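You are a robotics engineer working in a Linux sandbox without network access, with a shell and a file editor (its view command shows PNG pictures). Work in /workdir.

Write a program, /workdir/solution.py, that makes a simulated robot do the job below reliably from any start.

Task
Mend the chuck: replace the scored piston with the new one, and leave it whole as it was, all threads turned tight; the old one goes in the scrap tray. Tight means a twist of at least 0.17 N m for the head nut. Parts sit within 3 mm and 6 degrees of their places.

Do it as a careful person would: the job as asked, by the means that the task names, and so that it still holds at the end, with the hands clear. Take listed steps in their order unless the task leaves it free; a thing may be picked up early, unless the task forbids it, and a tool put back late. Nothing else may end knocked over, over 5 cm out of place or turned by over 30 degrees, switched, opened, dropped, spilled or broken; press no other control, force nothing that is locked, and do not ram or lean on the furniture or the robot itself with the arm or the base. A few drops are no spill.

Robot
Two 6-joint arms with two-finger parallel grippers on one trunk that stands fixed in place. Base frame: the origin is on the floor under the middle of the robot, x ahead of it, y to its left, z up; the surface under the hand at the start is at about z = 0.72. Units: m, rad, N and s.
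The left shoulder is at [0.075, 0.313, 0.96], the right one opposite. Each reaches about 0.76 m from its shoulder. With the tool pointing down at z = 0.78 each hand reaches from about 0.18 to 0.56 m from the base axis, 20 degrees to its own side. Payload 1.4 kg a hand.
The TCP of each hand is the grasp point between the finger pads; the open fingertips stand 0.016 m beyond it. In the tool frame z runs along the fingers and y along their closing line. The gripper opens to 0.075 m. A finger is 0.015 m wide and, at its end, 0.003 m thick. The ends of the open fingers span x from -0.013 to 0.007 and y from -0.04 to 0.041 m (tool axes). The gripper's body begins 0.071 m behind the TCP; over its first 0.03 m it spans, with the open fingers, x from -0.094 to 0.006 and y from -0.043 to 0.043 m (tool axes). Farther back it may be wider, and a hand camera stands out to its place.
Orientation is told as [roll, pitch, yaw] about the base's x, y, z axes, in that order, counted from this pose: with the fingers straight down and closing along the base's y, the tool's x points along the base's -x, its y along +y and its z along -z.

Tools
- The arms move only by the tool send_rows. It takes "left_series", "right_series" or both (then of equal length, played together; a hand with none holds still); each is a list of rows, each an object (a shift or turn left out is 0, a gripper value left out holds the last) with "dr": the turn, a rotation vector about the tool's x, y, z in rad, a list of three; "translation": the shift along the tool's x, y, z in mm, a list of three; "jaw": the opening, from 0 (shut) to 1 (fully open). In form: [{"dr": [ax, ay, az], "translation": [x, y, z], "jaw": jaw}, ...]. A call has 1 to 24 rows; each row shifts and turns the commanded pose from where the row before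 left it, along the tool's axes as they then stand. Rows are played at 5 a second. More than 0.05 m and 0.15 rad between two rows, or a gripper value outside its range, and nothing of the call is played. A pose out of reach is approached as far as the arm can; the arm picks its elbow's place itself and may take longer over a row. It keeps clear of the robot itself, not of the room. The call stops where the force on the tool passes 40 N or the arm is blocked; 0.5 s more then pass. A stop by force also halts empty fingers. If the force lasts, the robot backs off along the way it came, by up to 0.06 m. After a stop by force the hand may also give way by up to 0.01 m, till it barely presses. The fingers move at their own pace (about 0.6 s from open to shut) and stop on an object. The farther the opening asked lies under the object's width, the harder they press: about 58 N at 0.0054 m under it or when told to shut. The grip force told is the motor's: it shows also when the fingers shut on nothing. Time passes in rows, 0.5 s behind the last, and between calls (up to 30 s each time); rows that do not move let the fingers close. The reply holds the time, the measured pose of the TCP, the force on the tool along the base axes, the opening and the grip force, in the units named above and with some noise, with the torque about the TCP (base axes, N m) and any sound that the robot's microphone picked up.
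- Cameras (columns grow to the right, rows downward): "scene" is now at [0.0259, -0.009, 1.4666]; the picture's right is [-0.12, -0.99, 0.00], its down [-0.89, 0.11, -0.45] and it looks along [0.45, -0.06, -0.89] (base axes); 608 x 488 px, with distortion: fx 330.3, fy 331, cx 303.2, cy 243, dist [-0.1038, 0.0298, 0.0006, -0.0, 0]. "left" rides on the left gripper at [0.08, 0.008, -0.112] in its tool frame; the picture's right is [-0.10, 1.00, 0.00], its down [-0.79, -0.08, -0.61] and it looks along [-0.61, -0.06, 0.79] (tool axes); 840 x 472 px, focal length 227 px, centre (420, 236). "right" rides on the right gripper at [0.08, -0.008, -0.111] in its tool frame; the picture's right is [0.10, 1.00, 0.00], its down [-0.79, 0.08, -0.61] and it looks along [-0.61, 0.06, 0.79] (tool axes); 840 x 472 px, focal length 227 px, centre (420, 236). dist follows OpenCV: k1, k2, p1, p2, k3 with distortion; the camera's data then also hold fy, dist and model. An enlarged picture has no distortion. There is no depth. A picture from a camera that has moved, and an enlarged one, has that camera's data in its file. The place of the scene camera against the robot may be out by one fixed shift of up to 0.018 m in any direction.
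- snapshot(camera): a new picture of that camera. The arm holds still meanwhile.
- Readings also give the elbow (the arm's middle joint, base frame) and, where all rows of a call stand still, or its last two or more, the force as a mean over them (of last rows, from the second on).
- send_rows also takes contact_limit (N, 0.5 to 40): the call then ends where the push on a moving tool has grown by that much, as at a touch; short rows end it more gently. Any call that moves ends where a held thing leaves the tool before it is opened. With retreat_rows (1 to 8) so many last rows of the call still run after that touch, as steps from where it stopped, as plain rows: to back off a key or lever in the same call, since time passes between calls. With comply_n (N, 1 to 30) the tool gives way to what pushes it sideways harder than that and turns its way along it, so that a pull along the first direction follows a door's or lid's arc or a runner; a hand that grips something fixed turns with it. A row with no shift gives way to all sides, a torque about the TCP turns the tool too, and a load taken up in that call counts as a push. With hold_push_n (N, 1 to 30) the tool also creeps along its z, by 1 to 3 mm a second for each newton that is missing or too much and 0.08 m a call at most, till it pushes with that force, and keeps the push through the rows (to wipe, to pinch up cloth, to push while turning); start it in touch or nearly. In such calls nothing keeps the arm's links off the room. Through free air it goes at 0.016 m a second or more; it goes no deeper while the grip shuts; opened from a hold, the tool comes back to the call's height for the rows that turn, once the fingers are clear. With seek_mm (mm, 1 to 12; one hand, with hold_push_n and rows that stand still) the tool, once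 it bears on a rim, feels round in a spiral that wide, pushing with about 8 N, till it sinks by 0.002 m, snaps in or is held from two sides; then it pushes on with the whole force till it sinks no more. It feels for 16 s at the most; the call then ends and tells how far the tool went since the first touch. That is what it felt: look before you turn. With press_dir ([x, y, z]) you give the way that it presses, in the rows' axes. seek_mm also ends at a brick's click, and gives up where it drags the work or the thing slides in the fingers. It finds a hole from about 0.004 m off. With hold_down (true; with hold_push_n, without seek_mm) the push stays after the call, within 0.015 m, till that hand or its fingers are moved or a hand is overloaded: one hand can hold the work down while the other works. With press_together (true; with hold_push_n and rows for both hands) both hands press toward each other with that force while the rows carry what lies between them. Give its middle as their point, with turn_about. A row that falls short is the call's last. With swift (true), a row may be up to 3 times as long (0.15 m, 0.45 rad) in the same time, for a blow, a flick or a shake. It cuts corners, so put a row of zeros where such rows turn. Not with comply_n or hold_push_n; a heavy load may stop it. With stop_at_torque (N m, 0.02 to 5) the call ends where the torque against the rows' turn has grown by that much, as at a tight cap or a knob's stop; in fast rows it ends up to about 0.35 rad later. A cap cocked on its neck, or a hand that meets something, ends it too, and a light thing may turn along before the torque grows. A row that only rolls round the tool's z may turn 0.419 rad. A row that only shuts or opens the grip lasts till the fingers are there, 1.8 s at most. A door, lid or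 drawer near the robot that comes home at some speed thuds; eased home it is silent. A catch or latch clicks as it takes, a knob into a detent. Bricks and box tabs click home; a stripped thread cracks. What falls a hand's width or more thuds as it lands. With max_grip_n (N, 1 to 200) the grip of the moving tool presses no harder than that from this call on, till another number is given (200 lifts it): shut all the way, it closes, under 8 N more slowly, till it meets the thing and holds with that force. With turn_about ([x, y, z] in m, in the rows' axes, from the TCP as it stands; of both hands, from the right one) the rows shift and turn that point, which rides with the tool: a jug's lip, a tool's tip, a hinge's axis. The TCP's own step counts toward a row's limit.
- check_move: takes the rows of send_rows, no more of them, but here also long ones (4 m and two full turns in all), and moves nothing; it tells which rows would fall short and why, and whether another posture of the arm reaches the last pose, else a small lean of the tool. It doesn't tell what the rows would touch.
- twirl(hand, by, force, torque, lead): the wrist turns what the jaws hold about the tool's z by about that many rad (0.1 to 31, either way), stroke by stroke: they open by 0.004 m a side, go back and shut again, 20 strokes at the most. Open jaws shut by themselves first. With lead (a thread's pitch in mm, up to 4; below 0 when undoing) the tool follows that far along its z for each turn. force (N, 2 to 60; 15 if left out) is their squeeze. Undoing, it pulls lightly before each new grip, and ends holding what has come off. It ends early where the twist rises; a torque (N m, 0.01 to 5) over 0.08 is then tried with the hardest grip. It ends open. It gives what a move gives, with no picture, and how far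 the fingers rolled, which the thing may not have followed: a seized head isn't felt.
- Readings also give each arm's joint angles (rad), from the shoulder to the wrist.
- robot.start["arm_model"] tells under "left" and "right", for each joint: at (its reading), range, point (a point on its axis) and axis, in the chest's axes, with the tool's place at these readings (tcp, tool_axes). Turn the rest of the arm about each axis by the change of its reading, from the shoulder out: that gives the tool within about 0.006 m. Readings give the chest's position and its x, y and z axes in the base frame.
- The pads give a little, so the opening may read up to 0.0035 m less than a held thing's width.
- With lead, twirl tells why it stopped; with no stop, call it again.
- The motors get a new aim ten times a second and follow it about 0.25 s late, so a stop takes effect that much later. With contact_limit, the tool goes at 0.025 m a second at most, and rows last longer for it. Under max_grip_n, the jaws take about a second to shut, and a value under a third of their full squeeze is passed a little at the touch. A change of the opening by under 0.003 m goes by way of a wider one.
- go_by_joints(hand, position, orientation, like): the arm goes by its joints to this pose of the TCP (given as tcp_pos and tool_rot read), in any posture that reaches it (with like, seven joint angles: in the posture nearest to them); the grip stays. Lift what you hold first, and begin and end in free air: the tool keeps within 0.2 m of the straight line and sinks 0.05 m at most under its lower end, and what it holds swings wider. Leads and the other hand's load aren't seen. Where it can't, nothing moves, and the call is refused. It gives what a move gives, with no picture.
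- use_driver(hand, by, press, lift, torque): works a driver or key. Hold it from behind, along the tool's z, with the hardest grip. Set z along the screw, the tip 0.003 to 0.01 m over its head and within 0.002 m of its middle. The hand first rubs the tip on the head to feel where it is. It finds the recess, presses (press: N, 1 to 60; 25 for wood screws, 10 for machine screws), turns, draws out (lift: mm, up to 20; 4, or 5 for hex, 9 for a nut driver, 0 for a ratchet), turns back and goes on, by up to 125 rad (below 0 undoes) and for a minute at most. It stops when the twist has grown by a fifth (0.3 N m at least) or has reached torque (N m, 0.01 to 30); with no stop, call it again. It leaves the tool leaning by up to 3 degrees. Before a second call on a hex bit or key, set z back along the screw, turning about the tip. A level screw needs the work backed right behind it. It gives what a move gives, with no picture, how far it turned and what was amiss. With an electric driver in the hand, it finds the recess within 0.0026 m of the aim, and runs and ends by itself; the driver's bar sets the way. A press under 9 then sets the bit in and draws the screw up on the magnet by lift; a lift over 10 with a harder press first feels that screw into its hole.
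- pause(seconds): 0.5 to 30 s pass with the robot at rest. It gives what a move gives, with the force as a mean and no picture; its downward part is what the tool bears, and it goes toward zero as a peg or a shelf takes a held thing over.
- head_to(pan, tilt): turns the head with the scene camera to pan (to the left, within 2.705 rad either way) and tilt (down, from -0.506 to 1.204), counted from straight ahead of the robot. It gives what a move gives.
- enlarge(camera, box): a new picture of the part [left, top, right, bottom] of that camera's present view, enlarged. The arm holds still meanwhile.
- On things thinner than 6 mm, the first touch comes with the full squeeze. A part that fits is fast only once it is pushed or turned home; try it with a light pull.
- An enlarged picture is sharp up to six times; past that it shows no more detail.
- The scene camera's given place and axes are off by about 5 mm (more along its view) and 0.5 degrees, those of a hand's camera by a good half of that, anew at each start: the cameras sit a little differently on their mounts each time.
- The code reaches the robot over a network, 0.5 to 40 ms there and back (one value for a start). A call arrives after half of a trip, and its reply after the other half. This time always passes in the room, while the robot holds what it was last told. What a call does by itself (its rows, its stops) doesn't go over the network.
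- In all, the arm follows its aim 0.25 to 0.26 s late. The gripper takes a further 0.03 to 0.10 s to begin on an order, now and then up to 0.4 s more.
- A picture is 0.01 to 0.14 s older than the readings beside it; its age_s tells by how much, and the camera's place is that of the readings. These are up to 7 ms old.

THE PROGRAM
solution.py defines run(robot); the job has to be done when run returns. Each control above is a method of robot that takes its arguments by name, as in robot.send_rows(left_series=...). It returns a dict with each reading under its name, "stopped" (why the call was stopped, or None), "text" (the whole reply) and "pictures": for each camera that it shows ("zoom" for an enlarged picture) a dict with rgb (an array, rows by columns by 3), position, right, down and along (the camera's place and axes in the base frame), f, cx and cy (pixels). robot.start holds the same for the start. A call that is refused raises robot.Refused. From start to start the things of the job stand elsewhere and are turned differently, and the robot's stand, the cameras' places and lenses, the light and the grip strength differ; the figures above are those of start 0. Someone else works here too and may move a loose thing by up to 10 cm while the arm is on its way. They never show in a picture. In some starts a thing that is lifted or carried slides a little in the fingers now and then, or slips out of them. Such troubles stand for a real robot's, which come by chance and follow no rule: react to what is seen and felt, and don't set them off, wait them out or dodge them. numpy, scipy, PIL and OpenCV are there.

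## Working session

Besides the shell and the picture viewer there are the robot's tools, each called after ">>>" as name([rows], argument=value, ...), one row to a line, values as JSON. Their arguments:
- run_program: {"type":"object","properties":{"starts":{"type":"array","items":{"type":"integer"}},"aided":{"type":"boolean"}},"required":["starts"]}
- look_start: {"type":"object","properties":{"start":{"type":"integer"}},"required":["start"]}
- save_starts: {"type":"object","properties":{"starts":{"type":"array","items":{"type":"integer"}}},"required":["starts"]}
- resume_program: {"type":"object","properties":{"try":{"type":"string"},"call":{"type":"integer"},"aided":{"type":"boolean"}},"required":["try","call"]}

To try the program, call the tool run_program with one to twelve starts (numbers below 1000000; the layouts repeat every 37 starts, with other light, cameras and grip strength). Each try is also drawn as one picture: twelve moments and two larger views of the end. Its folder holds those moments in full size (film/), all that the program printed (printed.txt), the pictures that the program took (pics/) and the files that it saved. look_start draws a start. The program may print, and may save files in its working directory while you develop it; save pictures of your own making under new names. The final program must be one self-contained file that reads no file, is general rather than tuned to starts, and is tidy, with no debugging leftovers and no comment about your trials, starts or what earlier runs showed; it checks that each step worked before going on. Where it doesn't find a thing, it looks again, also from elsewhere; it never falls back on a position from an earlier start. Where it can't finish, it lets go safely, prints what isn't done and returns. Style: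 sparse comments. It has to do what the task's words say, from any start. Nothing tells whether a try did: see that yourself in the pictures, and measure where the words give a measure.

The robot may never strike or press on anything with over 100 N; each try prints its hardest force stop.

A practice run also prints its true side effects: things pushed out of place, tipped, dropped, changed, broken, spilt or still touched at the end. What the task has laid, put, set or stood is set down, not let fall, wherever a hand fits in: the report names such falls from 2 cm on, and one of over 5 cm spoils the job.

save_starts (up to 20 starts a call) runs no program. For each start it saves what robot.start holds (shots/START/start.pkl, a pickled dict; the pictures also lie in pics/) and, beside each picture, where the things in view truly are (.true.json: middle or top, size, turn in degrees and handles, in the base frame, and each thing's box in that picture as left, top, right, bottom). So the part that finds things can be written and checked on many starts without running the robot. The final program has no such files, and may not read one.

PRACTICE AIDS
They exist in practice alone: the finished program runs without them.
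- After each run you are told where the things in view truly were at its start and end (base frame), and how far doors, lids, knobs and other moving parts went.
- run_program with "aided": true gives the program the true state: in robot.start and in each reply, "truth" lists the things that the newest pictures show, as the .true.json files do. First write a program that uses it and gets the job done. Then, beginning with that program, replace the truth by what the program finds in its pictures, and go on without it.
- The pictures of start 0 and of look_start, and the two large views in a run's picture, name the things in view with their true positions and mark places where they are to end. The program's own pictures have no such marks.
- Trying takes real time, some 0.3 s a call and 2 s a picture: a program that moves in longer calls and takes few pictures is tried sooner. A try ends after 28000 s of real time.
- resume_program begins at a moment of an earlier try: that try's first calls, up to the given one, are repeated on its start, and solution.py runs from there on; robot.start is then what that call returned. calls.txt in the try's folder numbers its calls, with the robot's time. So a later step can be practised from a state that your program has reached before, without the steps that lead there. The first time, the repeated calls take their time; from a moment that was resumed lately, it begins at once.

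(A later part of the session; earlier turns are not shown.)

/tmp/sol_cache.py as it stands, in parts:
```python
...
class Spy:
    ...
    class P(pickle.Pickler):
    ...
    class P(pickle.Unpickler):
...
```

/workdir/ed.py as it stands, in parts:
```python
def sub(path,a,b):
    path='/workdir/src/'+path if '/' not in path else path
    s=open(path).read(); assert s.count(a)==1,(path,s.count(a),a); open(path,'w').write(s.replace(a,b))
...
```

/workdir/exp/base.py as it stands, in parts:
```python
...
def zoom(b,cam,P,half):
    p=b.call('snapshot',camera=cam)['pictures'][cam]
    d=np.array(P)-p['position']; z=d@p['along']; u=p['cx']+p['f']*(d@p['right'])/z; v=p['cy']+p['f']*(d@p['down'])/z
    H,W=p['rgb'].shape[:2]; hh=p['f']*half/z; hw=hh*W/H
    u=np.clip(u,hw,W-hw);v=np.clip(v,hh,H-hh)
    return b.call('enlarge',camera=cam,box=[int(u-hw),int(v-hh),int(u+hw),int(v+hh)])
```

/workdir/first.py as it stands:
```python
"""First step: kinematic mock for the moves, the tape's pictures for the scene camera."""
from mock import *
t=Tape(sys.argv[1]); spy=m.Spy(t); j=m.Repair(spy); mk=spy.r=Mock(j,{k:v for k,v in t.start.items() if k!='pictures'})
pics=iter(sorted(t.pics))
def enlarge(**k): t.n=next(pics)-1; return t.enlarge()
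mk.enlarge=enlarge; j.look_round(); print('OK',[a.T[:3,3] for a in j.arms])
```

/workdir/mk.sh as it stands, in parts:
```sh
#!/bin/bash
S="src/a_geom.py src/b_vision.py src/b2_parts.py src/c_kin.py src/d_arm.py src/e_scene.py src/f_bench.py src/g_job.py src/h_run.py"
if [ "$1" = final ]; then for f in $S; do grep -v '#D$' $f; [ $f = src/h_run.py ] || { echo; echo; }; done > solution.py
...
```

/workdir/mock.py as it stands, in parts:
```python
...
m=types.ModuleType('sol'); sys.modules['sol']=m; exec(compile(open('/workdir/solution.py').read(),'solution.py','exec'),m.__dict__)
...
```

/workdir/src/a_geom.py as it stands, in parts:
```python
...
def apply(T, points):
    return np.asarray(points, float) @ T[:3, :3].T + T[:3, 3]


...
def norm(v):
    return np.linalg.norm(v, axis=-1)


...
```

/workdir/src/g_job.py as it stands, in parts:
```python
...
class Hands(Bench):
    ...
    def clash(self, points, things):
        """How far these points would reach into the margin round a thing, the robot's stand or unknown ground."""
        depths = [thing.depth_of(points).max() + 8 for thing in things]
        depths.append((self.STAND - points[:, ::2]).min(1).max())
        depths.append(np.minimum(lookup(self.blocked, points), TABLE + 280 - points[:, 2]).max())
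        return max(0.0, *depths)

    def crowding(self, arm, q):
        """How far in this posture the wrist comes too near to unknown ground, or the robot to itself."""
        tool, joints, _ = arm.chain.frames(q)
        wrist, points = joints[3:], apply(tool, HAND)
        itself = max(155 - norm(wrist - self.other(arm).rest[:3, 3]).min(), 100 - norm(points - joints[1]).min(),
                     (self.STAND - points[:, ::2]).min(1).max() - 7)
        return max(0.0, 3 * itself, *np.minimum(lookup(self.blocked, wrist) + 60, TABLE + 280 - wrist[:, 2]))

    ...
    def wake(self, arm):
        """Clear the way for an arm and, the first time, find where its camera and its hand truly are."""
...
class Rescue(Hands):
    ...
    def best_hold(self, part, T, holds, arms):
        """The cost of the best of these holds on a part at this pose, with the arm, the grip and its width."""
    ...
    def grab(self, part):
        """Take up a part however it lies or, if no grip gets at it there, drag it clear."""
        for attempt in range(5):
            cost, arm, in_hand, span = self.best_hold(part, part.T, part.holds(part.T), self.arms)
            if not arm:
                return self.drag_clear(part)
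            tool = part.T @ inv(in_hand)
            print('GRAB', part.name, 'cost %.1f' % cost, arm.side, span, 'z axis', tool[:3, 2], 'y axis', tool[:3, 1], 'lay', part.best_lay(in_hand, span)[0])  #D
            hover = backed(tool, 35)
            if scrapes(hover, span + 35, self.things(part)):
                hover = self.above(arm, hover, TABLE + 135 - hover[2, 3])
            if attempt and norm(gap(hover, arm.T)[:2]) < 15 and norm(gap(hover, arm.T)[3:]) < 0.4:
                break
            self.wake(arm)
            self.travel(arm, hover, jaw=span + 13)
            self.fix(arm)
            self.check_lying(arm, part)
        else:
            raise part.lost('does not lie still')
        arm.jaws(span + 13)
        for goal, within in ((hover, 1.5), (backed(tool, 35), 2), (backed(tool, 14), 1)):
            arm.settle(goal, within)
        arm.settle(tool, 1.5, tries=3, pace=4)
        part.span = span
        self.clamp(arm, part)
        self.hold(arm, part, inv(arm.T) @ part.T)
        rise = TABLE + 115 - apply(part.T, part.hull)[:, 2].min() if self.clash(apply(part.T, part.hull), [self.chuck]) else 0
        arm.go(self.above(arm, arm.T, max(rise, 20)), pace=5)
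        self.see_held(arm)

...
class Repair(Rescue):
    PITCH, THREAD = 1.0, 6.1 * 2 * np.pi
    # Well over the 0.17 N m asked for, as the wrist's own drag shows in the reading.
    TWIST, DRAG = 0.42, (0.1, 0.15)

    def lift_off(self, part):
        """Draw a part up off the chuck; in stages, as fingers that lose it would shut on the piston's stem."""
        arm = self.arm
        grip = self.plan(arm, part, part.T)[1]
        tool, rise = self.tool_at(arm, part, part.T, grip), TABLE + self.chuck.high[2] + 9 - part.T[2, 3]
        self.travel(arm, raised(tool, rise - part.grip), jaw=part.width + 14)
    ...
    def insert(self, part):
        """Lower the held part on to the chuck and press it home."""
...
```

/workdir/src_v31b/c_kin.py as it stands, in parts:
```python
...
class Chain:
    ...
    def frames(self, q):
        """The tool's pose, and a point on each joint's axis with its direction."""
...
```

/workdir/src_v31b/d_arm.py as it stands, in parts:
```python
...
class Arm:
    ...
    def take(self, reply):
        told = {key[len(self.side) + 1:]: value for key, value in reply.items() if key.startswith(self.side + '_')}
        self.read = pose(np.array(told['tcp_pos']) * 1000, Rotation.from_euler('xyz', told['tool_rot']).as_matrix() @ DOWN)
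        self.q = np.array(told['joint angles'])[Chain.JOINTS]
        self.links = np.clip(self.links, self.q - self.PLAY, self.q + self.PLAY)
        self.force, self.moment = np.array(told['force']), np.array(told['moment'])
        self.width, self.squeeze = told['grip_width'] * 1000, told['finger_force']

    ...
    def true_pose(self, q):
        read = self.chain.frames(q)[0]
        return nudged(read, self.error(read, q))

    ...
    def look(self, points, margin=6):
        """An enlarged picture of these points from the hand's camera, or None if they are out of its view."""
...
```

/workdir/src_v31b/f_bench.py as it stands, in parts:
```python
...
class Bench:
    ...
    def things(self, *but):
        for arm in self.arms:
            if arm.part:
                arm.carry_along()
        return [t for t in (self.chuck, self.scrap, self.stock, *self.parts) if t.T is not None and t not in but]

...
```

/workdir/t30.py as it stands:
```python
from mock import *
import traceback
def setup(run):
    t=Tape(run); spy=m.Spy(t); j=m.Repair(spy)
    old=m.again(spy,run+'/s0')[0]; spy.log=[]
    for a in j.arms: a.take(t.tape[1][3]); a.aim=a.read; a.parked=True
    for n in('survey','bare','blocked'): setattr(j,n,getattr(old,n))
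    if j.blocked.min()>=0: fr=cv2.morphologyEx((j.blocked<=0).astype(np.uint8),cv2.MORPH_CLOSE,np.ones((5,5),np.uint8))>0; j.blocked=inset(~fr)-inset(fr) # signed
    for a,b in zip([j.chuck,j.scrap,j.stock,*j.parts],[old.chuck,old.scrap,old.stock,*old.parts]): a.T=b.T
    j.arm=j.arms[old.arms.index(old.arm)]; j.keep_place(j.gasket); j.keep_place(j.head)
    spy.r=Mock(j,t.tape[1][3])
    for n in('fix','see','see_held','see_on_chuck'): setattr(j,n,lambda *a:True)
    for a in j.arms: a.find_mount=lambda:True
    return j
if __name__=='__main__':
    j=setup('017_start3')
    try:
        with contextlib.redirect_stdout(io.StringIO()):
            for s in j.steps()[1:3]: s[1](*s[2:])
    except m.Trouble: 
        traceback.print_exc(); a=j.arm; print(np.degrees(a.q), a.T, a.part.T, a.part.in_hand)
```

```bash
cd /workdir && grep -hv '#D$' src/b_vision.py src/b2_parts.py src/c_kin.py
```

```text
# ---------------------------------------------------------------- shapes and their edges

MIX = np.array([[0.3, 0.5, 0.2], [2.0, -2.0, 0.0], [1.0, 1.0, -2.0]], np.float32).T


def tone(rgb):
    """Log brightness and two log colour ratios: steps in these ignore exposure and colour cast."""
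    return np.log(np.asarray(rgb, np.float32) + 14) @ MIX


class Solid:
    """A convex upright prism: the corners of a polygon (or one point), rounded off by a radius."""

    def __init__(self, stuff, corners, radius, z0, z1, rims=(0, 1), spacing=None):
        self.stuff, self.radius, self.z, self.rims, self.spacing = stuff, radius, (z0, z1), rims, spacing
        self.corners = np.array(corners, float).reshape(-1, 2)
        self.round = len(self.corners) == 1
        spacing = spacing or (1.6 if self.round else 3.0)
        if self.round:
            a = np.linspace(0, 2 * np.pi, max(10, int(6.3 * radius / spacing)), endpoint=False)
            out = np.c_[np.cos(a), np.sin(a)]
            outline = self.corners + radius * out
        else:
            outline, out, facets = [], [], []
            for p, q in zip(self.corners, np.roll(self.corners, -1, 0)):
                n = max(1, int(norm(q - p) / spacing))
                side = np.array([q[1] - p[1], p[0] - q[0]]) / norm(q - p)
                outline += [p + (q - p) * (k + 0.5) / n + radius * side for k in range(n)]
                out += [side] * n
                facets.append(side)
            if radius:
                facets += [(np.cos(a), np.sin(a)) for a in np.radians([30, 60, 120, 150, 210, 240, 300, 330])]
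            outline, out, self.facets = np.array(outline), np.array(out), np.array(facets)
            self.offsets = (self.facets @ self.corners.T).max(1) + radius
        along = np.c_[-out[:, 1], out[:, 0], np.zeros(len(out))]
        self.points = np.vstack([np.zeros((0, 3))] + [np.c_[outline, np.full(len(out), self.z[k])] for k in rims])
        self.along = np.tile(along, (len(rims), 1))
        n = int((z1 - z0) / spacing)
        self.levels = z0 + (z1 - z0) * (np.arange(n) + 0.5) / max(n, 1)

    def edges(self, eye):
        d = self.corners - eye[:2]
        if not len(self.levels) or norm(d).min() <= self.radius + 0.1:
            return self.points, self.along
        middle = np.arctan2(*d.mean(0)[::-1])
        bearing = middle + wrap(np.arctan2(d[:, 1], d[:, 0]) - middle)
        points = [self.points]
        for sign in (1, -1):
            graze = bearing + sign * np.arcsin(self.radius / norm(d))
            k = np.argmax(sign * graze)
            xy = self.corners[k] + sign * self.radius * np.array([-np.sin(graze[k]), np.cos(graze[k])])
            points.append(np.c_[np.tile(xy, (len(self.levels), 1)), self.levels])
        return np.vstack(points), np.vstack([self.along, np.tile(UP, (2 * len(self.levels), 1))])

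    def moved(self, shift):
        return Solid(self.stuff, self.corners + shift[:2], self.radius, *np.add(self.z, shift[2]), self.rims, self.spacing)

    def hull(self):
        a = np.radians(np.arange(0, 360, 30))
        ring = (self.corners[:, None] + self.radius * np.c_[np.cos(a), np.sin(a)]).reshape(-1, 2)
        return np.vstack([np.c_[ring, np.full(len(ring), z)] for z in self.z])

    def depth_of(self, points):
        flat, z = points[:, :2], points[:, 2]
        across = self.radius - norm(flat - self.corners[0]) if self.round else (self.offsets - flat @ self.facets.T).min(1)
        return np.min([across, z - self.z[0], self.z[1] - z], 0)

    def hit(self, eye, rays):
        """Depth at which each ray enters (inf for a miss), and whether it does so through the side."""
        with np.errstate(divide='ignore', invalid='ignore'):
            ta, tb = (self.z[0] - eye[2]) / rays[:, 2], (self.z[1] - eye[2]) / rays[:, 2]
            if self.round:
                o, d = eye[:2] - self.corners[0], rays[:, :2]
                a, b = (d * d).sum(1), d @ o
                root = np.sqrt(b * b - a * (o @ o - self.radius ** 2))
                enter, leave = (-b - root) / a, (-b + root) / a
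            else:
                rate = rays[:, :2] @ self.facets.T
                t = (self.offsets - self.facets @ eye[:2]) / rate
                enter, leave = np.where(rate < 0, t, -np.inf).max(1), np.where(rate >= 0, t, np.inf).min(1)
            flat = np.minimum(ta, tb)
            first = np.maximum(enter, flat)
            inside = (first < np.minimum(leave, np.maximum(ta, tb))) & (first > 0)
        return np.where(inside, first, np.inf), enter > flat


def disc(stuff, diameter, z0, z1, at=(0, 0), **more):
    return Solid(stuff, [at], diameter / 2, z0, z1, **more)


def slab(stuff, length, width, radius, z0, z1, at=(0, 0), **more):
    corners = np.array([(1, 1), (-1, 1), (-1, -1), (1, -1)]) * (length / 2 - radius, width / 2 - radius)
    return Solid(stuff, corners + at, radius, z0, z1, **more)


def hole(diameter, z, at=(0, 0), stuff='hole'):
    return disc(stuff, diameter, z - 0.03, z + 0.03, at, rims=(1,), spacing=1.2)


def is_round(solids):
    return not any(solid.corners.any() for solid in solids)


class Shot:
    """A picture without distortion; T is the camera's pose in the frame that things are told in."""

    def __init__(self, picture, T=None):
        self.rgb = np.asarray(picture['rgb'], np.uint8)
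        self.f, self.centre = float(picture['f']), np.array([picture['cx'], picture['cy']]) - 0.5
        self.T = camera_pose(picture) if T is None else T
        self.size = np.array(self.rgb.shape[1::-1])
        self.smooth = cv2.GaussianBlur(self.rgb.astype(np.float32), (0, 0), 0.7)
        self.tone = tone(self.smooth)
        self.hidden, self.softened = np.zeros(self.rgb.shape[:2], np.uint8), {}

    def soft(self, sigma):
        if sigma not in self.softened:
            self.softened[sigma] = cv2.GaussianBlur(self.tone, (0, 0), sigma)
        return self.softened[sigma]

    def project(self, points):
        p = apply(inv(self.T), points)
        return self.centre + self.f * p[..., :2] / np.maximum(p[..., 2:], 1.0)

    def rays(self, pixels):
        flat = (np.asarray(pixels, float) - self.centre) / self.f
        return np.concatenate([flat, np.ones(flat.shape[:-1] + (1,))], -1) @ self.T[:3, :3].T

    def on_level(self, pixels, z):
        rays = self.rays(pixels)
        return self.T[:3, 3] + rays * (z - self.T[2, 3]) / rays[..., 2:]

    def shows(self, pixels, border=4):
        inside = np.all((pixels > border) & (pixels < self.size - 1 - border), -1)
        at = np.clip(np.nan_to_num(pixels), 0, self.size - 1).astype(int)
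        return inside & (self.hidden[at[..., 1], at[..., 0]] == 0)


def camera_pose(picture):
    axes = Rotation.from_matrix(np.array([picture['right'], picture['down'], picture['along']], float).T)
    return pose(np.array(picture['position']) * 1000, axes.as_matrix())


def lattice(reach, stride):
    steps = np.arange(-(reach // stride), reach // stride + 1) * stride
    points = np.stack(np.meshgrid(steps, steps), -1).reshape(-1, 2)
    return points[norm(points) <= reach]


def sample(image, pixels):
    pixels = np.ascontiguousarray(pixels, np.float32)
    return cv2.remap(image, pixels, None, cv2.INTER_LINEAR, borderMode=cv2.BORDER_REPLICATE)


def cast(shot, bodies, pixels):
    """For each pixel the depth, a number for the face that it shows, and that face's row of LOOKS."""
    rays = shot.rays(pixels)
    depth = np.full(len(rays), 1e6)
    face, look = np.full(len(rays), -2), np.zeros(len(rays), int)
    count = 0
    for solids, T in bodies:
        eye, local = apply(inv(T), shot.T[:3, 3]), rays @ T[:3, :3]
        for solid in solids:
            t, side = solid.hit(eye, local)
            nearer = t < depth
            depth[nearer] = t[nearer]
            face[nearer] = 2 * count + side[nearer]
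            look[nearer] = 2 * STUFF_ROW[solid.stuff] + side[nearer]
            count += 1
    return depth, face, look


class Outline:
    """The edge points of a body that a shot should show, each with the step in tone expected across it."""

    def __init__(self, shot, solids, T, others=()):
        eye = apply(inv(T), shot.T[:3, 3])
        found = [solid.edges(eye) for solid in solids]
        points, along = np.vstack([e[0] for e in found]), np.vstack([e[1] for e in found])
        owner = np.repeat(np.arange(len(solids)), [len(e[0]) for e in found])
        pixels = shot.project(apply(T, points))
        tangent = shot.project(apply(T, points + 0.1 * along)) - pixels
        depth = apply(inv(shot.T) @ T, points)[:, 2]
        scale = shot.f / np.maximum(depth, 1.0)
        keep = shot.shows(pixels) & (depth > 20) & (norm(tangent) > 0.025 * scale)
        normal = tangent[:, ::-1] * (1, -1) / np.maximum(norm(tangent), 1e-9)[:, None]
        points, owner, pixels, normal, depth, scale = (v[keep] for v in (points, owner, pixels, normal, depth, scale))
        aside = normal * np.maximum(0.4 * scale, 1.5)[:, None]
        deep, face, look = (v.reshape(2, -1) for v in cast(shot, [(solids, T), *others], np.vstack([pixels + aside, pixels - aside])))
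        own = face // 2 == owner
        flush = (look[0] == look[1]) & (abs(deep[0] - deep[1]) < 2)
        keep = ~flush & (face[0] != face[1]) & np.any(own & (abs(deep - depth) < 5), 0) & np.all(own | (deep > depth - 2.5), 0)
        self.points, self.owner, self.pixels, self.normal = points[keep], owner[keep], pixels[keep], normal[keep]
        self.look = look[:, keep]
        floor = cast(shot, others, shot.project(apply(T, [(10 * a, 10 * b, 0) for a, b in SIGNS])))[2]
        plus, minus = (LOOKS + np.outer(SHINE, TINTS[floor].mean(0)))[self.look]
        self.step = plus[:, :3] - minus[:, :3]
        self.spread = np.sqrt(plus[:, 3:] ** 2 + minus[:, 3:] ** 2 + (0.35 * self.step) ** 2)

    def likeness(self, steps, faint=0.09):
        """How well measured steps (points x places x 3) suit each edge point, from 0 to 1."""
        power = (steps * steps).sum(-1)
        misfit = (((steps - 0.85 * self.step[:, None]) / self.spread[:, None]) ** 2).sum(-1)
        return power ** 2 / (power ** 2 + faint ** 4) / (1 + misfit / 5) ** 2

    def candidates(self, shot, reach):
        """Offsets along each normal at which the picture has an edge, and their likeness."""
        t = np.arange(-reach - 4, reach + 5)
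        line = self.pixels[:, None] + t[None, :, None] * self.normal[:, None]
        tangent = (self.normal[:, ::-1] * (1, -1))[:, None]
        colours = sum(sample(shot.smooth, line + k * tangent) for k in (-1.5, 0, 1.5)) / 3
        slope, profile = norm((colours[:, 4:-2] - colours[:, 2:-4]) @ MIX), tone(colours)
        steps = (profile[:, 6:-2] + profile[:, 7:-1] - profile[:, 2:-6] - profile[:, 1:-7]) / 2
        left, mid, right = slope[:, :-2], slope[:, 1:-1], slope[:, 2:]
        peak = (mid > left) & (mid >= right) & shot.shows(line[:, 4:-4])
        offset = t[4:-4] + np.where(peak, 0.5 * (left - right) / np.minimum(left - 2 * mid + right, -1e-6), 0)
        return offset, self.likeness(steps) * peak * mid ** 2 / (mid ** 2 + 3.5 ** 2)

    def scores(self, shot, shifts, stride):
        """Mean likeness for each of these shifts of the whole outline, which lie about a stride apart."""
        soft = shot.soft(0.4 * stride)
        at = self.pixels.astype(np.float32)[:, None] + shifts.astype(np.float32)
        aside = (self.normal * (1.5 + 0.5 * stride)).astype(np.float32)[:, None]
        return self.likeness(sample(soft, at + aside) - sample(soft, at - aside)).mean(0)

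    def scan(self, shot, reach, stride):
        shifts = lattice(reach, stride)
        return shifts, self.scores(shot, shifts, stride)


def stiffness(shift, turn):
    """Information matrix of a pose known to within these mm and degrees (one value or one per axis)."""
    return np.diag(1 / np.r_[np.ones(3) * shift, np.ones(3) * turn * DEG] ** 2)


class Fit:
    """Pose T of a body, drawn from a guess onto the edges in one or more shots."""

    def __init__(self, shots, solids, guess, prior, others=(), search=0.0, slack=1.5, trace=Outline):
        self.T, self.score, self.count, self.info = guess, 0.0, 0, np.zeros((6, 6))
        scale = [s.f / max(apply(inv(s.T), guess[:3, 3])[2], 50.0) for s in shots]
        if trace is Outline and is_round(solids) and abs(guess[2, 2]) > 0.95:
            prior = prior + 1e9 * np.outer(*[np.r_[0, 0, 0, guess[:3, 2]]] * 2)
        if search:
            self.slide(shots[0], trace(shots[0], solids, guess, others), search * scale[0], prior)
        for wide in (slack, slack / 2.5, 0.0):
            self.outlines = [trace(s, solids, self.T, others) for s in shots]
            self.count = sum(len(o.points) for o in self.outlines)
            if self.count < 12:
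                self.score = 0.0
                return
            seen = [(s, o, max(wide * k, 1.3)) for s, o, k in zip(shots, self.outlines, scale) if len(o.points)]
            found = [o.candidates(s, int(2.5 * blur + 2)) for s, o, blur in seen]
            for shrink in (1, 1, 0.85, 0.7, 0.6, 0.6):
                self.info, pull, total = np.zeros((6, 6)), np.zeros(6), 0.0
                for (s, o, blur), (offset, like) in zip(seen, found):
                    J, moved = self.linear(s, o)
                    miss = offset - moved[:, None]
                    w = like * np.exp(-0.5 * (miss / max(blur * shrink, 1.1)) ** 2)
                    o.miss = (w * miss).sum(1) / (w.sum(1) + 1e-9)
                    o.weight = w.sum(1) / (w.sum(1) + 0.15)
                    self.info += J.T @ (J * o.weight[:, None]) / blur ** 2
                    pull += J.T @ (o.weight * o.miss) / blur ** 2
                    total += o.weight.sum()
                self.T = nudged(self.T, np.linalg.solve(self.info + prior, pull + prior @ gap(guess, self.T)))
            self.score = total / self.count

    @property
    def merit(self):
        """The score, less where little of the body shows."""
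        return self.score * self.count / (self.count + 10)

    def linear(self, shot, outline):
        """How far each edge point moves along its normal for a nudge of the body, and how far it has."""
        world = apply(self.T, outline.points)
        p = apply(inv(shot.T), world)
        n = outline.normal
        g = np.c_[n, -(n * p[:, :2]).sum(1) / p[:, 2]] * (shot.f / p[:, 2:]) @ shot.T[:3, :3].T
        return np.c_[g, np.cross(world - self.T[:3, 3], g)], ((shot.project(world) - outline.pixels) * n).sum(1)

    def slide(self, shot, outline, reach, prior):
        if len(outline.points) >= 12:
            shifts, scores = outline.scan(shot, reach, max(2, int(reach / 14)))
            best = shifts[np.argmax(scores * (1 - 0.15 * (norm(shifts) / reach) ** 2))]
            J = self.linear(shot, outline)[0][:, :3]
            step = np.linalg.solve(J.T @ J / len(J) + prior[:3, :3], J.T @ (outline.normal @ best) / len(J))
            self.T = nudged(self.T, np.r_[step, 0, 0, 0])
# ---------------------------------------------------------------- the parts

# Colour of the top and of the side, and how much brightness and hue vary.
STUFF = {
    'table': ((205, 185, 145), (205, 185, 145), 0.25, 0.08),
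    'black': ((40, 38, 33), (35, 33, 28), 0.3, 0.1),
    'body': ((155, 162, 120), (110, 113, 78), 0.25, 0.1),
    'label': ((165, 152, 127), (165, 152, 127), 0.2, 0.08),
    'gasket': ((110, 42, 34), (88, 35, 27), 0.25, 0.2),
    'head': ((80, 80, 64), (64, 59, 42), 0.25, 0.1),
    'steel': ((185, 170, 146), (150, 132, 100), 0.4, 0.12),
    'mirror': ((160, 146, 128), (160, 142, 110), 0.6, 0.25),
    'rust': ((100, 72, 49), (86, 60, 39), 0.25, 0.12),
    'brass': ((175, 138, 80), (190, 148, 76), 0.42, 0.15),
    'ring': ((60, 75, 90), (60, 75, 90), 0.35, 0.4),
    'red': ((160, 52, 40), (130, 42, 33), 0.25, 0.3),
    'blue': ((78, 100, 126), (62, 78, 98), 0.25, 0.3),
    'hole': ((35, 30, 22), (35, 30, 22), 0.6, 0.2),
    'finger': ((55, 52, 47), (55, 52, 47), 0.3, 0.1),
}
STUFF_ROW = {name: k for k, name in enumerate(STUFF)}
LOOKS = np.array([[*tone(v[side]), v[2], v[3], v[3]] for v in STUFF.values() for side in (0, 1)], np.float32)
# The sides of bare metal take on the colour of what it stands on, more or less.
SHINE = np.array([side * (name in ('mirror', 'rust', 'brass')) for name in STUFF for side in (0, 1)])
TINTS = (LOOKS - LOOKS[0])[:, :3] * np.repeat([name in ('red', 'blue', 'gasket') for name in STUFF], 2)[:, None]
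TINTS = np.c_[TINTS, 0.15 * abs(TINTS)]

TABLE = 720.0
STUDS = [(-45.0, 0.0), (45.0, 0.0)]
SIGNS = [(1, 1), (-1, 1), (-1, -1), (1, -1)]
BODY = [slab('black', 148.9, 78.4, 1.5, 0, 8.4), slab('body', 112.2, 44.5, 3, 8.4, 66),
        slab('label', 60.1, 0.2, 0, 21.6, 50, (0, -22.3)), hole(25.4, 66),
        *[disc('steel', 9.1, 8.4, 11.7, (66.35 * a, 31.25 * b)) for a, b in SIGNS],
        *[disc('steel', 5.8, 92, 104.4, at, rims=(1,)) for at in STUDS]]
# The studs' shanks and the air fittings show no dependable edges, but a hand has to keep clear of them.
FITTINGS = [slab('black', 24, 36, 1, 8.4, 58, (-67, 0)), *[disc('steel', 6, 66, 104, at) for at in STUDS]]
GASKET = [slab('gasket', 116, 48, 3, 0.2, 4.9), hole(17.3, 4.9), *[hole(7.6, 4.9, at) for at in STUDS]]
JAW = np.array([(16.6, 0), (26.9, 0), (26.9, 12.8), (11.25, 12.8)])
HEAD = [slab('head', 112, 44, 3, 0, 26), hole(12, 26), *[hole(7.4, 26, at) for at in STUDS],
        *[Solid('black', (JAW * (a, b))[::a * b], 0, 26, 34) for a, b in SIGNS]]
NUT = [disc('mirror', 25, 8.5, 17.2, rims=(0,)), disc('mirror', 24.5, 17.2, 17.8, rims=(1,)),
       disc('mirror', 13, 0, 8.5, rims=(0,)), hole(6.7, 17.8), hole(6.7, 0)]
BUSH = [disc('brass', 26, 4.5, 15), disc('brass', 16, 0, 4.5, rims=(0,)), hole(11.2, 15), hole(11.2, 0)]


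def piston(stuff, seals):
    return [disc(stuff, 23.9, 0.8, 16), disc(seals, 24.1, 3.2, 6.1), disc(seals, 24.1, 10.2, 13.1),
            disc(stuff, 10, 16, 42.5, rims=(0,)), disc(stuff, 7.6, 42.5, 44, rims=(1,))]


def tray(stuff, length, width, height):
    walls = [slab(stuff, length - 20, 3.5, 0, 0, height, (0, s * (width / 2 - 1.75))) for s in (1, -1)]
    walls += [slab(stuff, 3.5, width - 20, 0, 0, height, (s * (length / 2 - 1.75), 0)) for s in (1, -1)]
    return [slab(stuff, length - 1, width - 1, 12, 0, 4, rims=()), *walls]


# The outline of a finger as its own hand's camera sees it, from the pad's far edge round the tip.
FINGER = np.array([(-30.7, 0.05, -21.2), (-24.7, 0.05, -9.7), (-17.6, 0.05, 1.6), (-11.3, 0.05, 9.1), (-4.2, 0.05, 16.4),
                   (7.5, 0.05, 15.25), (6.17, 0.6, 15.38), (6.17, 2.0, 15.38), (6.18, 2.94, 13.87), (6.27, 4.82, 3.32),
                   (6.37, 6.92, -8.75), (6.4, 7.83, -12.77), (6.5, 12.84, -24.84), (6.6, 17.82, -36.91),
                   (6.67, 21.2, -44.95), (6.72, 23.03, -50.99)])
FINGER_SAMPLES = (5, 5, 5, 5, 5, 0, 5, 0, 10, 10, 3, 10, 10, 6, 4)
TIP = 16.0


class FingerOutline(Outline):
    def __init__(self, shot, corners, T, others=()):
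        spans = list(zip(corners[:-1], corners[1:], FINGER_SAMPLES))
        points = np.array([a + (b - a) * (k + 0.5) / n for a, b, n in spans for k in range(n)]) + (0, shot.width / 2, 0)
        along = np.array([(b - a) / norm(b - a) for a, b, n in spans for _ in range(n)])
        points, along = np.vstack([points, points * (1, -1, 1)]), np.vstack([along, along * (-1, 1, -1)])
        pixels = shot.project(apply(T, points))
        tangent = shot.project(apply(T, points + 0.1 * along)) - pixels
        keep = shot.shows(pixels)
        self.points, self.pixels = points[keep], pixels[keep]
        self.normal = (tangent[:, ::-1] * (1, -1) / norm(tangent)[:, None])[keep]
        step = LOOKS[0, :3] - LOOKS[2 * STUFF_ROW['finger'], :3]
        self.step, self.spread = np.tile(step, (keep.sum(), 1)), np.tile((0.6, 0.4, 0.4), (keep.sum(), 1))
# ---------------------------------------------------------------- kinematics

class Chain:
    """An arm's six joints, as the robot's own model tells them."""
    JOINTS = [0, 1, 3, 4, 5, 6]

    def __init__(self, start, side):
        model = start['arm_model'][side]
        chest = pose(np.array(start['chest position']) * 1000)
        self.at, self.range = np.array(model['at'])[self.JOINTS], np.array(model['range'])[self.JOINTS]
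        self.range[2, 0] = 0.3
        self.points = apply(chest, np.array(model['point'])[self.JOINTS] * 1000)
        axes = np.array(model['axis'])[self.JOINTS]
        self.axes = axes / norm(axes)[:, None]
        tool_axes = Rotation.from_matrix(np.array(model['tool_axes']).T).as_matrix()
        self.tool = chest @ pose(np.array(model['tcp']) * 1000, tool_axes)

    def frames(self, q):
        """The tool's pose, and a point on each joint's axis with its direction."""
        T, points, axes = np.eye(4), [], []
        for p, a, turn in zip(self.points, self.axes, q - self.at):
            points.append(apply(T, p))
            axes.append(T[:3, :3] @ a)
            R = rot(a * turn)
            T = T @ pose(p - R @ p, R)
        return T @ self.tool, np.array(points), np.array(axes)

    def forward(self, q):
        T, points, axes = self.frames(q)
        return T, np.c_[np.cross(axes, T[:3, 3] - points), axes].T

    def solve(self, goal, q):
        """The joint angles that come nearest to a pose of the tool, and whether they reach it."""
        weight = np.r_[1, 1, 1, 200, 200, 200.0]
        for _ in range(15):
            T, J = self.forward(q)
            miss, J = gap(goal, T) * weight, J * weight[:, None]
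            if norm(miss) < 0.05:
                return q, True
            step = np.linalg.solve(J.T @ J + 20 * np.eye(6), J.T @ miss)
            q = np.clip(q + step / max(1, abs(step).max() / 0.5), *self.range.T)
        return q, False

    def guess(self, goal):
        """Joint angles to start solving from: the arm points at the wrist, with the elbow up."""
        wrist = apply(goal, (-44, 0, -170)) - self.points[0]
        bearing, sense = np.arctan2(wrist[1], wrist[0]), np.sign(self.axes[0, 2])
        roll = np.clip(wrap(heading(goal) - bearing), *self.range[5])
        return np.array([sense * bearing, 0.8, 1.2, 1.0, np.pi / 2, -sense * roll])

    def room(self, q):
        """How far the joints are from their ends, the elbow from being stretched and the wrist from folding sideways."""
        low, high = q - self.range[:, 0], self.range[:, 1] - q
        return min(low.min(), high.min(), low[2] / 3, low[2] - 9 * DEG, 60 * DEG - abs(q[4] - np.pi / 2))
```

```bash
cd /workdir && grep -hv '#D$' src/e_scene.py; sed -n 274,290p src/g_job.py
```

```text
# ---------------------------------------------------------------- the table from above

CELL = 4.0
CORNER = np.array([0.0, -760.0])
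GRID = CORNER + CELL * np.stack(np.mgrid[0:240, 0:380], -1)
ON_TABLE = stiffness((30, 30, 1.5), (0.2, 0.2, 20))
NO_MATCH = SimpleNamespace(merit=0.0, T=None)


def grid_pixels(shot, height):
    return shot.project(np.dstack([GRID, np.full(GRID.shape[:2], TABLE + height)]))


def from_above(shot, mask, height=0.0):
    pixels = grid_pixels(shot, height)
    return (sample(mask.astype(np.float32), pixels) > 0.5) & shot.shows(pixels, 1)


def lookup(chart, points):
    at = np.clip(np.round((np.asarray(points)[..., :2] - CORNER) / CELL).astype(int), 0, np.array(chart.shape) - 1)
    return chart[at[..., 0], at[..., 1]]


def share(chart, size):
    return cv2.blur(chart.astype(np.float32), (int(size / CELL) | 1,) * 2)


def inset(chart):
    """For each cell of a region, how far it lies from the region's edge."""
    return CELL * cv2.distanceTransform(chart.astype(np.uint8), cv2.DIST_L2, 5)


def largest(mask, weight=None):
    labels = cv2.connectedComponents(mask.astype(np.uint8), connectivity=4)[1]
    sizes = np.bincount(labels.ravel(), (mask if weight is None else mask * weight).ravel())
    return mask & (labels == sizes.argmax())


def peaks(chart, apart, count):
    chart = chart.copy()
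    for _ in range(count):
        at = GRID[np.unravel_index(chart.argmax(), chart.shape)]
        if chart.max() <= 0.02:
            return
        chart[norm(GRID - at) < apart] = 0
        yield at


class Survey:
    """What a wide shot tells of the table: where its top is bare, and where things of some colour stand."""

    def __init__(self, shot, gaze):
        self.shot, self.gaze, soft = shot, gaze, shot.soft(0.7)
        pixels = np.stack(np.meshgrid(*map(np.arange, shot.size)), -1)
        level = shot.on_level(pixels, TABLE)
        ahead = (level[..., 0] > 220) & (norm(level[..., :2] - (330, 0)) < 380) & (shot.rays(pixels)[..., 2] < 0)
        self.calm = norm(np.concatenate(np.gradient(soft * (1, 0.5, 0.5), axis=(0, 1)), -1)) < 0.022
        light = soft[..., 0] > np.median(soft[ahead, 0] if ahead.any() else 0) - 0.5
        bare = largest(self.calm & light, ahead)
        self.tone = soft - (np.median(soft[bare & ahead], 0) if np.any(bare & ahead) else 0)
        bare = largest(bare & (abs(self.tone[..., 1]) < 0.09) & (abs(self.tone[..., 2] - 0.05) < 0.15), ahead)
        self.bare = from_above(shot, cv2.dilate(bare.astype(np.uint8), np.ones((3, 3), np.uint8)))
        top = np.zeros(self.bare.shape, np.uint8)
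        if self.bare.any():
            cv2.fillConvexPoly(top, cv2.convexHull(np.argwhere(self.bare)[:, ::-1].astype(np.int32)), 1)
        self.top = top > 0

    def cells(self, stuff, height):
        """Where something of this colour would stand, if it is that high."""
        light, red, yellow = np.moveaxis(self.tone, -1, 0)
        masks = {'black': (light < -0.5) & (abs(red) < 0.55) & (yellow > -0.8), 'red': red > 0.9, 'blue': (yellow < -0.8) & (red < -0.3)}
        return from_above(self.shot, masks[stuff], height)

    def places(self, stuff):
        """Likely places, the best first, of the dark chuck or of a red or blue tray."""
        height = {'black': 50, 'red': 15, 'blue': 6}[stuff]
        found = self.cells(stuff, height) & (inset(self.top) > height)
        return [np.r_[at, TABLE] for at in peaks(share(share(found, 90), 60) * share(self.bare, 220), 110, 4)]

    def news(self, earlier):
        """The cells at which something shows that an earlier survey did not."""
        now, then = (sample(survey.shot.tone, grid_pixels(survey.shot, 10)) for survey in (self, earlier))
        now -= cv2.GaussianBlur(np.clip(now - then, -0.2, 0.2), (0, 0), 10)
        change = now - np.clip(now, cv2.erode(then, None), cv2.dilate(then, None))
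        return (norm(change * (1, 0.5, 0.5)) > 0.1) & ~from_above(self.shot, self.calm, 10)


def turns(count, period=np.pi):
    return [upright((0, 0, 0), period * k / count) for k in range(count)]


def hunt(shot, solids, places, rests, reach, others=(), prior=ON_TABLE, grain=1.5):
    """The best fit of a body that lies in one of these ways, within reach of one of these places."""
    found = []
    for place in places:
        scale = shot.f / max(apply(inv(shot.T), place)[2], 50.0)
        for rest in rests:
            T = pose(place) @ rest
            outline = Outline(shot, solids, T, others)
            if len(outline.points) >= 25:
                shifts, scores = outline.scan(shot, reach * scale, max(2, int(grain * scale)))
                middle = apply(T, outline.points.mean(0))
                there = shot.on_level(shot.project(middle) + shifts[scores.argmax()], middle[2])
                found.append((scores.max(), pose(there - middle) @ T))
    found.sort(key=lambda item: -item[0])
    fits = [Fit([shot], solids, T, prior, others, slack=1.5 * grain) for _, T in found[:6]]
    fits = [Fit([shot], solids, fit.T, prior, others) for fit in fits]
    return max(fits, key=lambda fit: fit.merit, default=None)


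def agreed(shots, solids, poses, reach, others):
    """Of these poses, each slid on its level to where it suits all shots together, the best few."""
    grain, found = max(1.5, reach / 17), []
    moves = np.pad(lattice(reach, grain), ((0, 0), (0, 1)))
    for T in poses:
        total, count = np.zeros(len(moves)), 30
        for shot in shots:
            outline = Outline(shot, solids, T, others)
            if len(outline.points):
                middle = apply(T, outline.points.mean(0))
                stride = max(2, int(grain * shot.f / apply(inv(shot.T), middle)[2]))
                total += len(outline.points) * outline.scores(shot, shot.project(middle + moves) - shot.project(middle), stride)
                count += len(outline.points)
        found.append((total.max() / count, pose(moves[total.argmax()]) @ T))
    return [T for _, T in sorted(found, key=lambda item: -item[0])[:5]]


def better(*fits):
    return max(fits, key=lambda fit: fit.merit)
        between_us = (giver.chain.points[0] + taker.chain.points[0]) / 2 + (280, 0, 0)
        self.put(giver, self.free_spot(part, between_us, (giver, taker),
                                       lambda T: self.stance(giver, part, T, part.in_hand)[0] + to_goal(taker, T)[0] - limit + 5))
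        self.pick(taker, part, to_goal(taker, part.T)[1])
        return taker


# ---------------------------------------------------------------- parts gone astray

class Rescue(Hands):
    """Finds a part that has fallen or been moved, and stands it where it can be picked as usual."""

    def inspect(self, part, places):
        """The best match of a part at one of these places, seen close up from three sides."""
        middle, shots = np.mean(places, 0), []
        arm = min(self.arms, key=lambda arm: norm(arm.chain.points[0] - middle) + 120 * (arm is not self.arm))
        self.wake(arm)
```

```bash
cd /workdir && cat > /tmp/e1.py <<'EOF'
exec(open('ed.py').read())
sub('src/g_job.py','    PITCH, THREAD = 1.0, 6.1 * 2 * np.pi\n','    THREAD = 6.1 * 2 * np.pi\n')
sub('src/g_job.py','cost, arm, in_hand, span = self.best_hold(part, part.T, part.holds','_, arm, in_hand, span = self.best_hold(part, part.T, part.holds')
sub('src/g_job.py',"'cost %.1f' % cost, arm.side, span","'cost %.1f' % _, arm.side, span")
sub('src/b_vision.py','''        self.points, self.owner, self.pixels, self.normal = points[keep], owner[keep], pixels[keep], normal[keep]
        self.look = look[:, keep]
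''','''        self.points, self.pixels, self.normal = points[keep], pixels[keep], normal[keep]
''')
sub('src/b_vision.py','TINTS[floor].mean(0)))[self.look]','TINTS[floor].mean(0)))[look[:, keep]]')
sub('src/b_vision.py','''            self.outlines = [trace(s, solids, self.T, others) for s in shots]
            self.count = sum(len(o.points) for o in self.outlines)''','''            outlines = [trace(s, solids, self.T, others) for s in shots]
            self.count = sum(len(o.points) for o in outlines)''')
sub('src/b_vision.py','zip(shots, self.outlines, scale)','zip(shots, outlines, scale)')
sub('src/b_vision.py','''                    o.miss = (w * miss).sum(1) / (w.sum(1) + 1e-9)
                    o.weight = w.sum(1) / (w.sum(1) + 0.15)
                    self.info += J.T @ (J * o.weight[:, None]) / blur ** 2
                    pull += J.T @ (o.weight * o.miss) / blur ** 2
                    total += o.weight.sum()''','''                    miss, weight = (w * miss).sum(1) / (w.sum(1) + 1e-9), w.sum(1) / (w.sum(1) + 0.15)
                    self.info += J.T @ (J * weight[:, None]) / blur ** 2
                    pull += J.T @ (weight * miss) / blur ** 2
                    total += weight.sum()''')
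sub('src/d_arm.py','''        self.force, self.moment = np.array(told['force']), np.array(told['moment'])
        self.width, self.squeeze = told['grip_width'] * 1000, told['finger_force']''','''        self.force = np.array(told['force'])  #D
        self.width, self.squeeze, self.moment = told['grip_width'] * 1000, told['finger_force'], np.array(told['moment'])''')
EOF
python3 /tmp/e1.py; grep -n '\.look\b[^(]\|\.outlines\|\.owner\|PITCH' src/*.py exp/log.py exp/e10.py | head; ./mk.sh final; python3 lint.py; awk 'length>150' solution.py; ./mk.sh exp/e10.py; cat mocks.sh; python3 mock.py 030_start112 > /tmp/m112.txt 2>&1; grep -n -B6 -A2 'clash [0-9]\{2,\}' /tmp/m112.txt | cut -c1-150 | head -40; for r in runs/031_* tries/031_* 031_*; do [ -f $r/out.txt ] && echo $r $(grep -o 'clash [0-9]*' $r/out.txt | cut -d' ' -f2 | sort -n | tail -3); done
```

```text
unused arg __init__ others
undefined []
long lines 1 152
    heights, ends, thickness = np.transpose([(-50, -93, 25), (-46, -93, 23), (-41, -68, 20), (-31, -48, 16), (-16, -32, 9), (2, -18, 5), (16, -4, 2.5)])
export OMP_NUM_THREADS=1
printf '%s\n' "$@" | xargs -P2 -I{} sh -c 'python3 mock.py {} > /tmp/mock_{}.txt 2>&1'
for r in "$@"; do f=/tmp/mock_$r.txt; echo $r $(tail -1 $f | cut -c1-80) troubles $(grep -c Trouble $f) oor $(grep -c MOCK $f) spots $(grep -c spot $f) clash $(grep travel $f | awk '{print $(NF-1)}' | sort -n | tail -3 | tr '\n' ' ') bring $(grep BRING $f | awk '{printf "%.0f/%.0f ", $(NF-2), $(NF-1)}'); done
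1-  spot gasket [  70.87 -107.89    0.  ] 3.1
2-  spot jaw head [160.34  73.65   0.  ] 7.8
3-STEP 0 take off the head nut 0 1.209870253
4-  travel right [ 303. -550.  886.] level 950.0 clash 0 16
5:  travel right [ 490. -123.  911.] level 1000.0 clash 358 28
6-  travel right [ 492. -123.  886.] level 720.0 clash 0 10
7-  travel right [ 491. -122.  886.] level 720.0 clash 0 17
runs/031_start129 4 4 5
runs/031_start130 0 1 4
runs/031_start131 0 0 0
runs/031_start134 1 3 3
runs/031_start136 0 0 1
runs/031_start140 0 1 4
runs/031_start141 0 1 1
runs/031_start142 0 1 2
runs/031_start143 4 4 4
runs/031_start144 0 0 0
runs/031_start145 0 0 0
runs/031_start149 0 2 3
```

```bash
cd /workdir && grep -m4 travel runs/030_start112/out.txt runs/031_start149/out.txt; cat > /tmp/t1.py <<'EOF'
import sys; sys.path.insert(0,'/workdir')
from t30 import *
with contextlib.redirect_stdout(io.StringIO()): j=setup('030_start112')
a=j.arm
st=a.steer
def steer(path,**k):
    if len(path)>20:
        for q in path[::2]:
            T=a.true_pose(q); pts=apply(T,m.HAND+m.SPREAD*75)
            tool,joints,_=a.chain.frames(q); wrist=joints[3:]; P=apply(tool,m.HAND)
            print(T[:3,3].round(), np.degrees(q).round(), 'clash %.0f crowd %.0f'%(j.clash(pts,j.things()), j.crowding(a,q)), round(100-norm(P-joints[1]).min()), round((j.STAND - P[:, ::2]).min(1).max() - 7))
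    st(path,**k)
a.steer=steer
try:
    f=j.face; n=[0]
    def face(*x):
        n[0]+=1
        if n[0]>1: raise KeyboardInterrupt
        return f(*x)
    j.face=face; j.wake(a)
except KeyboardInterrupt: pass
import cv2
cv2.imwrite('/tmp/b.png',cv2.resize(np.dstack([j.bare*255,(j.blocked>0)*128,j.bare*0]).astype(np.uint8)[::-1,::-1],None,fx=2,fy=2))
EOF
python3 /tmp/t1.py
```

```text
runs/030_start112/out.txt:  travel right [ 303. -550.  886.] level 780.0 clash 0 15
runs/030_start112/out.txt:  travel right [ 490. -123.  911.] level 1000.0 clash 362 28
runs/030_start112/out.txt:  travel right [ 492. -123.  886.] level 720.0 clash 0 10
runs/030_start112/out.txt:  travel right [ 491. -122.  886.] level 720.0 clash 0 17
runs/031_start149/out.txt:  travel right [ 295. -129.  886.] level 780.0 clash 0 14
runs/031_start149/out.txt:  travel right [ 483. -113.  911.] level 780.0 clash 0 10
runs/031_start149/out.txt:  travel right [ 485. -113.  886.] level 720.0 clash 0 10
runs/031_start149/out.txt:  travel right [ 485. -112.  886.] level 720.0 clash 0 17
  travel right [ 303. -550.  886.] level 950.0 clash 0 16
  travel right [ 490. -123.  911.] level 1000.0 clash 358 28
[ 303. -550.  886.] [-46.  29.  90.  61.  90.  -0.] clash 0 crowd 0 -127 -71
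[ 303. -550.  897.] [-46.  28.  88.  63.  90.  -0.] clash 0 crowd 0 -130 -82
[ 303. -550.  923.] [-46.  27.  83.  69.  90.  -0.] clash 0 crowd 0 -138 -93
[ 303. -550.  961.] [-46.  27.  76.  77.  90.  -0.] clash 0 crowd 0 -151 -108
[ 303. -550.  998.] [-46.  28.  66.  86.  90.  -0.] clash 0 crowd 0 -169 -117
[ 351. -521.  997.] [-37.  30.  61.  86.  90.  -0.] clash 0 crowd 0 -179 -156
[ 394. -483.  996.] [-29.  33.  57.  86.  90.  -0.] clash 12 crowd 0 -188 -177
[ 432. -437.  994.] [-20.  36.  53.  86.  90.  -0.] clash 22 crowd 0 -198 -178
[ 463. -383.  992.] [-12.  39.  49.  86.  90.  -0.] clash 24 crowd 0 -207 -179
[ 485. -324.  990.] [-3. 41. 44. 86. 90. -0.] clash 17 crowd 0 -215 -196
[ 497. -259.  987.] [ 5. 44. 40. 86. 90. -0.] clash 0 crowd 0 -222 -193
[ 499. -192.  984.] [14. 47. 36. 86. 90. -0.] clash 0 crowd 0 -229 -191
[ 490. -123.  981.] [22. 50. 32. 86. 90.  0.] clash 0 crowd 0 -235 -181
[ 490. -123.  953.] [22. 46. 46. 76. 90.  0.] clash 0 crowd 0 -226 -181
[ 490. -123.  928.] [22. 44. 54. 69. 90.  0.] clash 0 crowd 0 -220 -182
[ 490. -123.  914.] [22. 44. 57. 66. 90.  0.] clash 0 crowd 0 -217 -182
```

```bash
cd /workdir && ls runs/030_start112/pics | head -3; python3 -c "
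import cv2,glob,numpy as np
a=cv2.imread(sorted(glob.glob('runs/030_start112/pics/*zoom.png'))[0]); b=cv2.imread('/tmp/b.png')
a=cv2.resize(a,(int(a.shape[1]*480/a.shape[0]),480)); cv2.imwrite('/tmp/m.png',np.hstack([a,b]))"
```

```text
000_left.json
000_left.png
000_right.json
```

View /tmp/m.png

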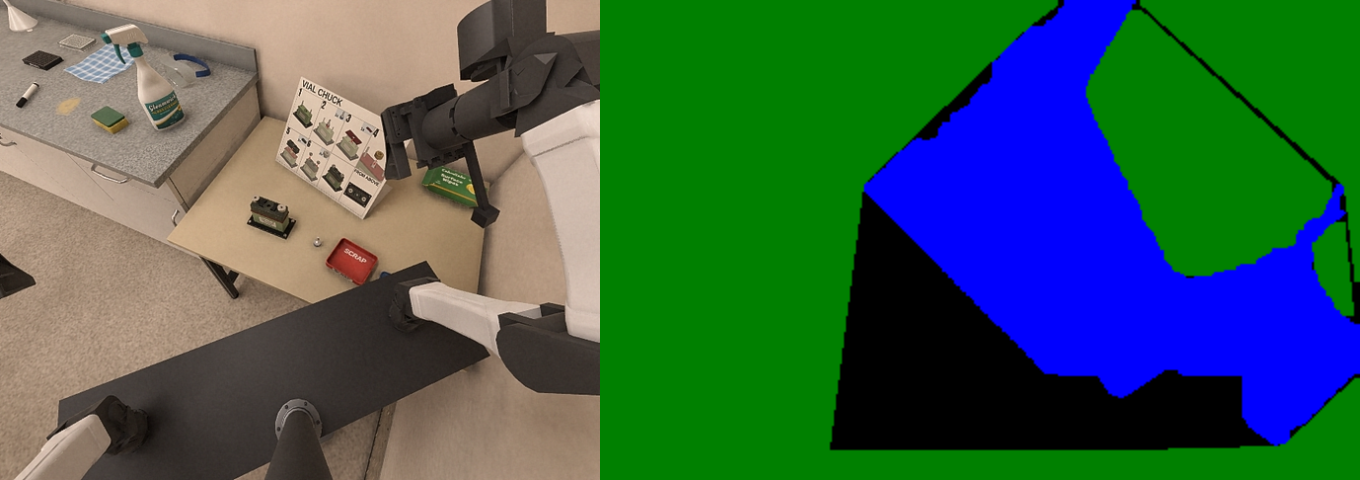

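```bash
cd /workdir && cat > /tmp/e1.py <<'EOF'
exec(open('ed.py').read())
sub('src/f_bench.py','''    heights, ends, thickness = np.transpose([(-50, -93, 25), (-46, -93, 23), (-41, -68, 20), (-31, -48, 16), (-16, -32, 9), (2, -18, 5), (16, -4, 2.5)])
''','''    profile = [(-50, -93, 25), (-46, -93, 23), (-41, -68, 20), (-31, -48, 16), (-16, -32, 9), (2, -18, 5), (16, -4, 2.5)]
    heights, ends, thickness = np.transpose(profile)
''')
EOF
python3 /tmp/e1.py; ./mk.sh exp/e10.py; python3 first.py 030_start112 2>&1 | tail -1 | cut -c1-200; bash mocks.sh 024_start0 030_start119 2>&1 | tail -8 | cut -c1-250; ./mk.sh final; python3 lint.py; cp solution.py final_v32.py; rm -rf src_v32; cp -r src src_v32
```

```text
OK [array([ 263.06,  320.89, 1136.41]), array([ 263.06, -321.11, 1136.41])]
024_start0 DONE 024_start0 607.6000000000003 troubles 0 oor 0 spots 7 clash 0 1 9 bring 2/5 2/6 0/5 1/6 0/5 0/5
030_start119 DONE 030_start119 927.4000000000445 troubles 0 oor 0 spots 9 clash 0 3 3 bring 0/5 3/7 1/6 3/7 0/5 0/5
unused arg __init__ others
undefined []
long lines 0 143
```

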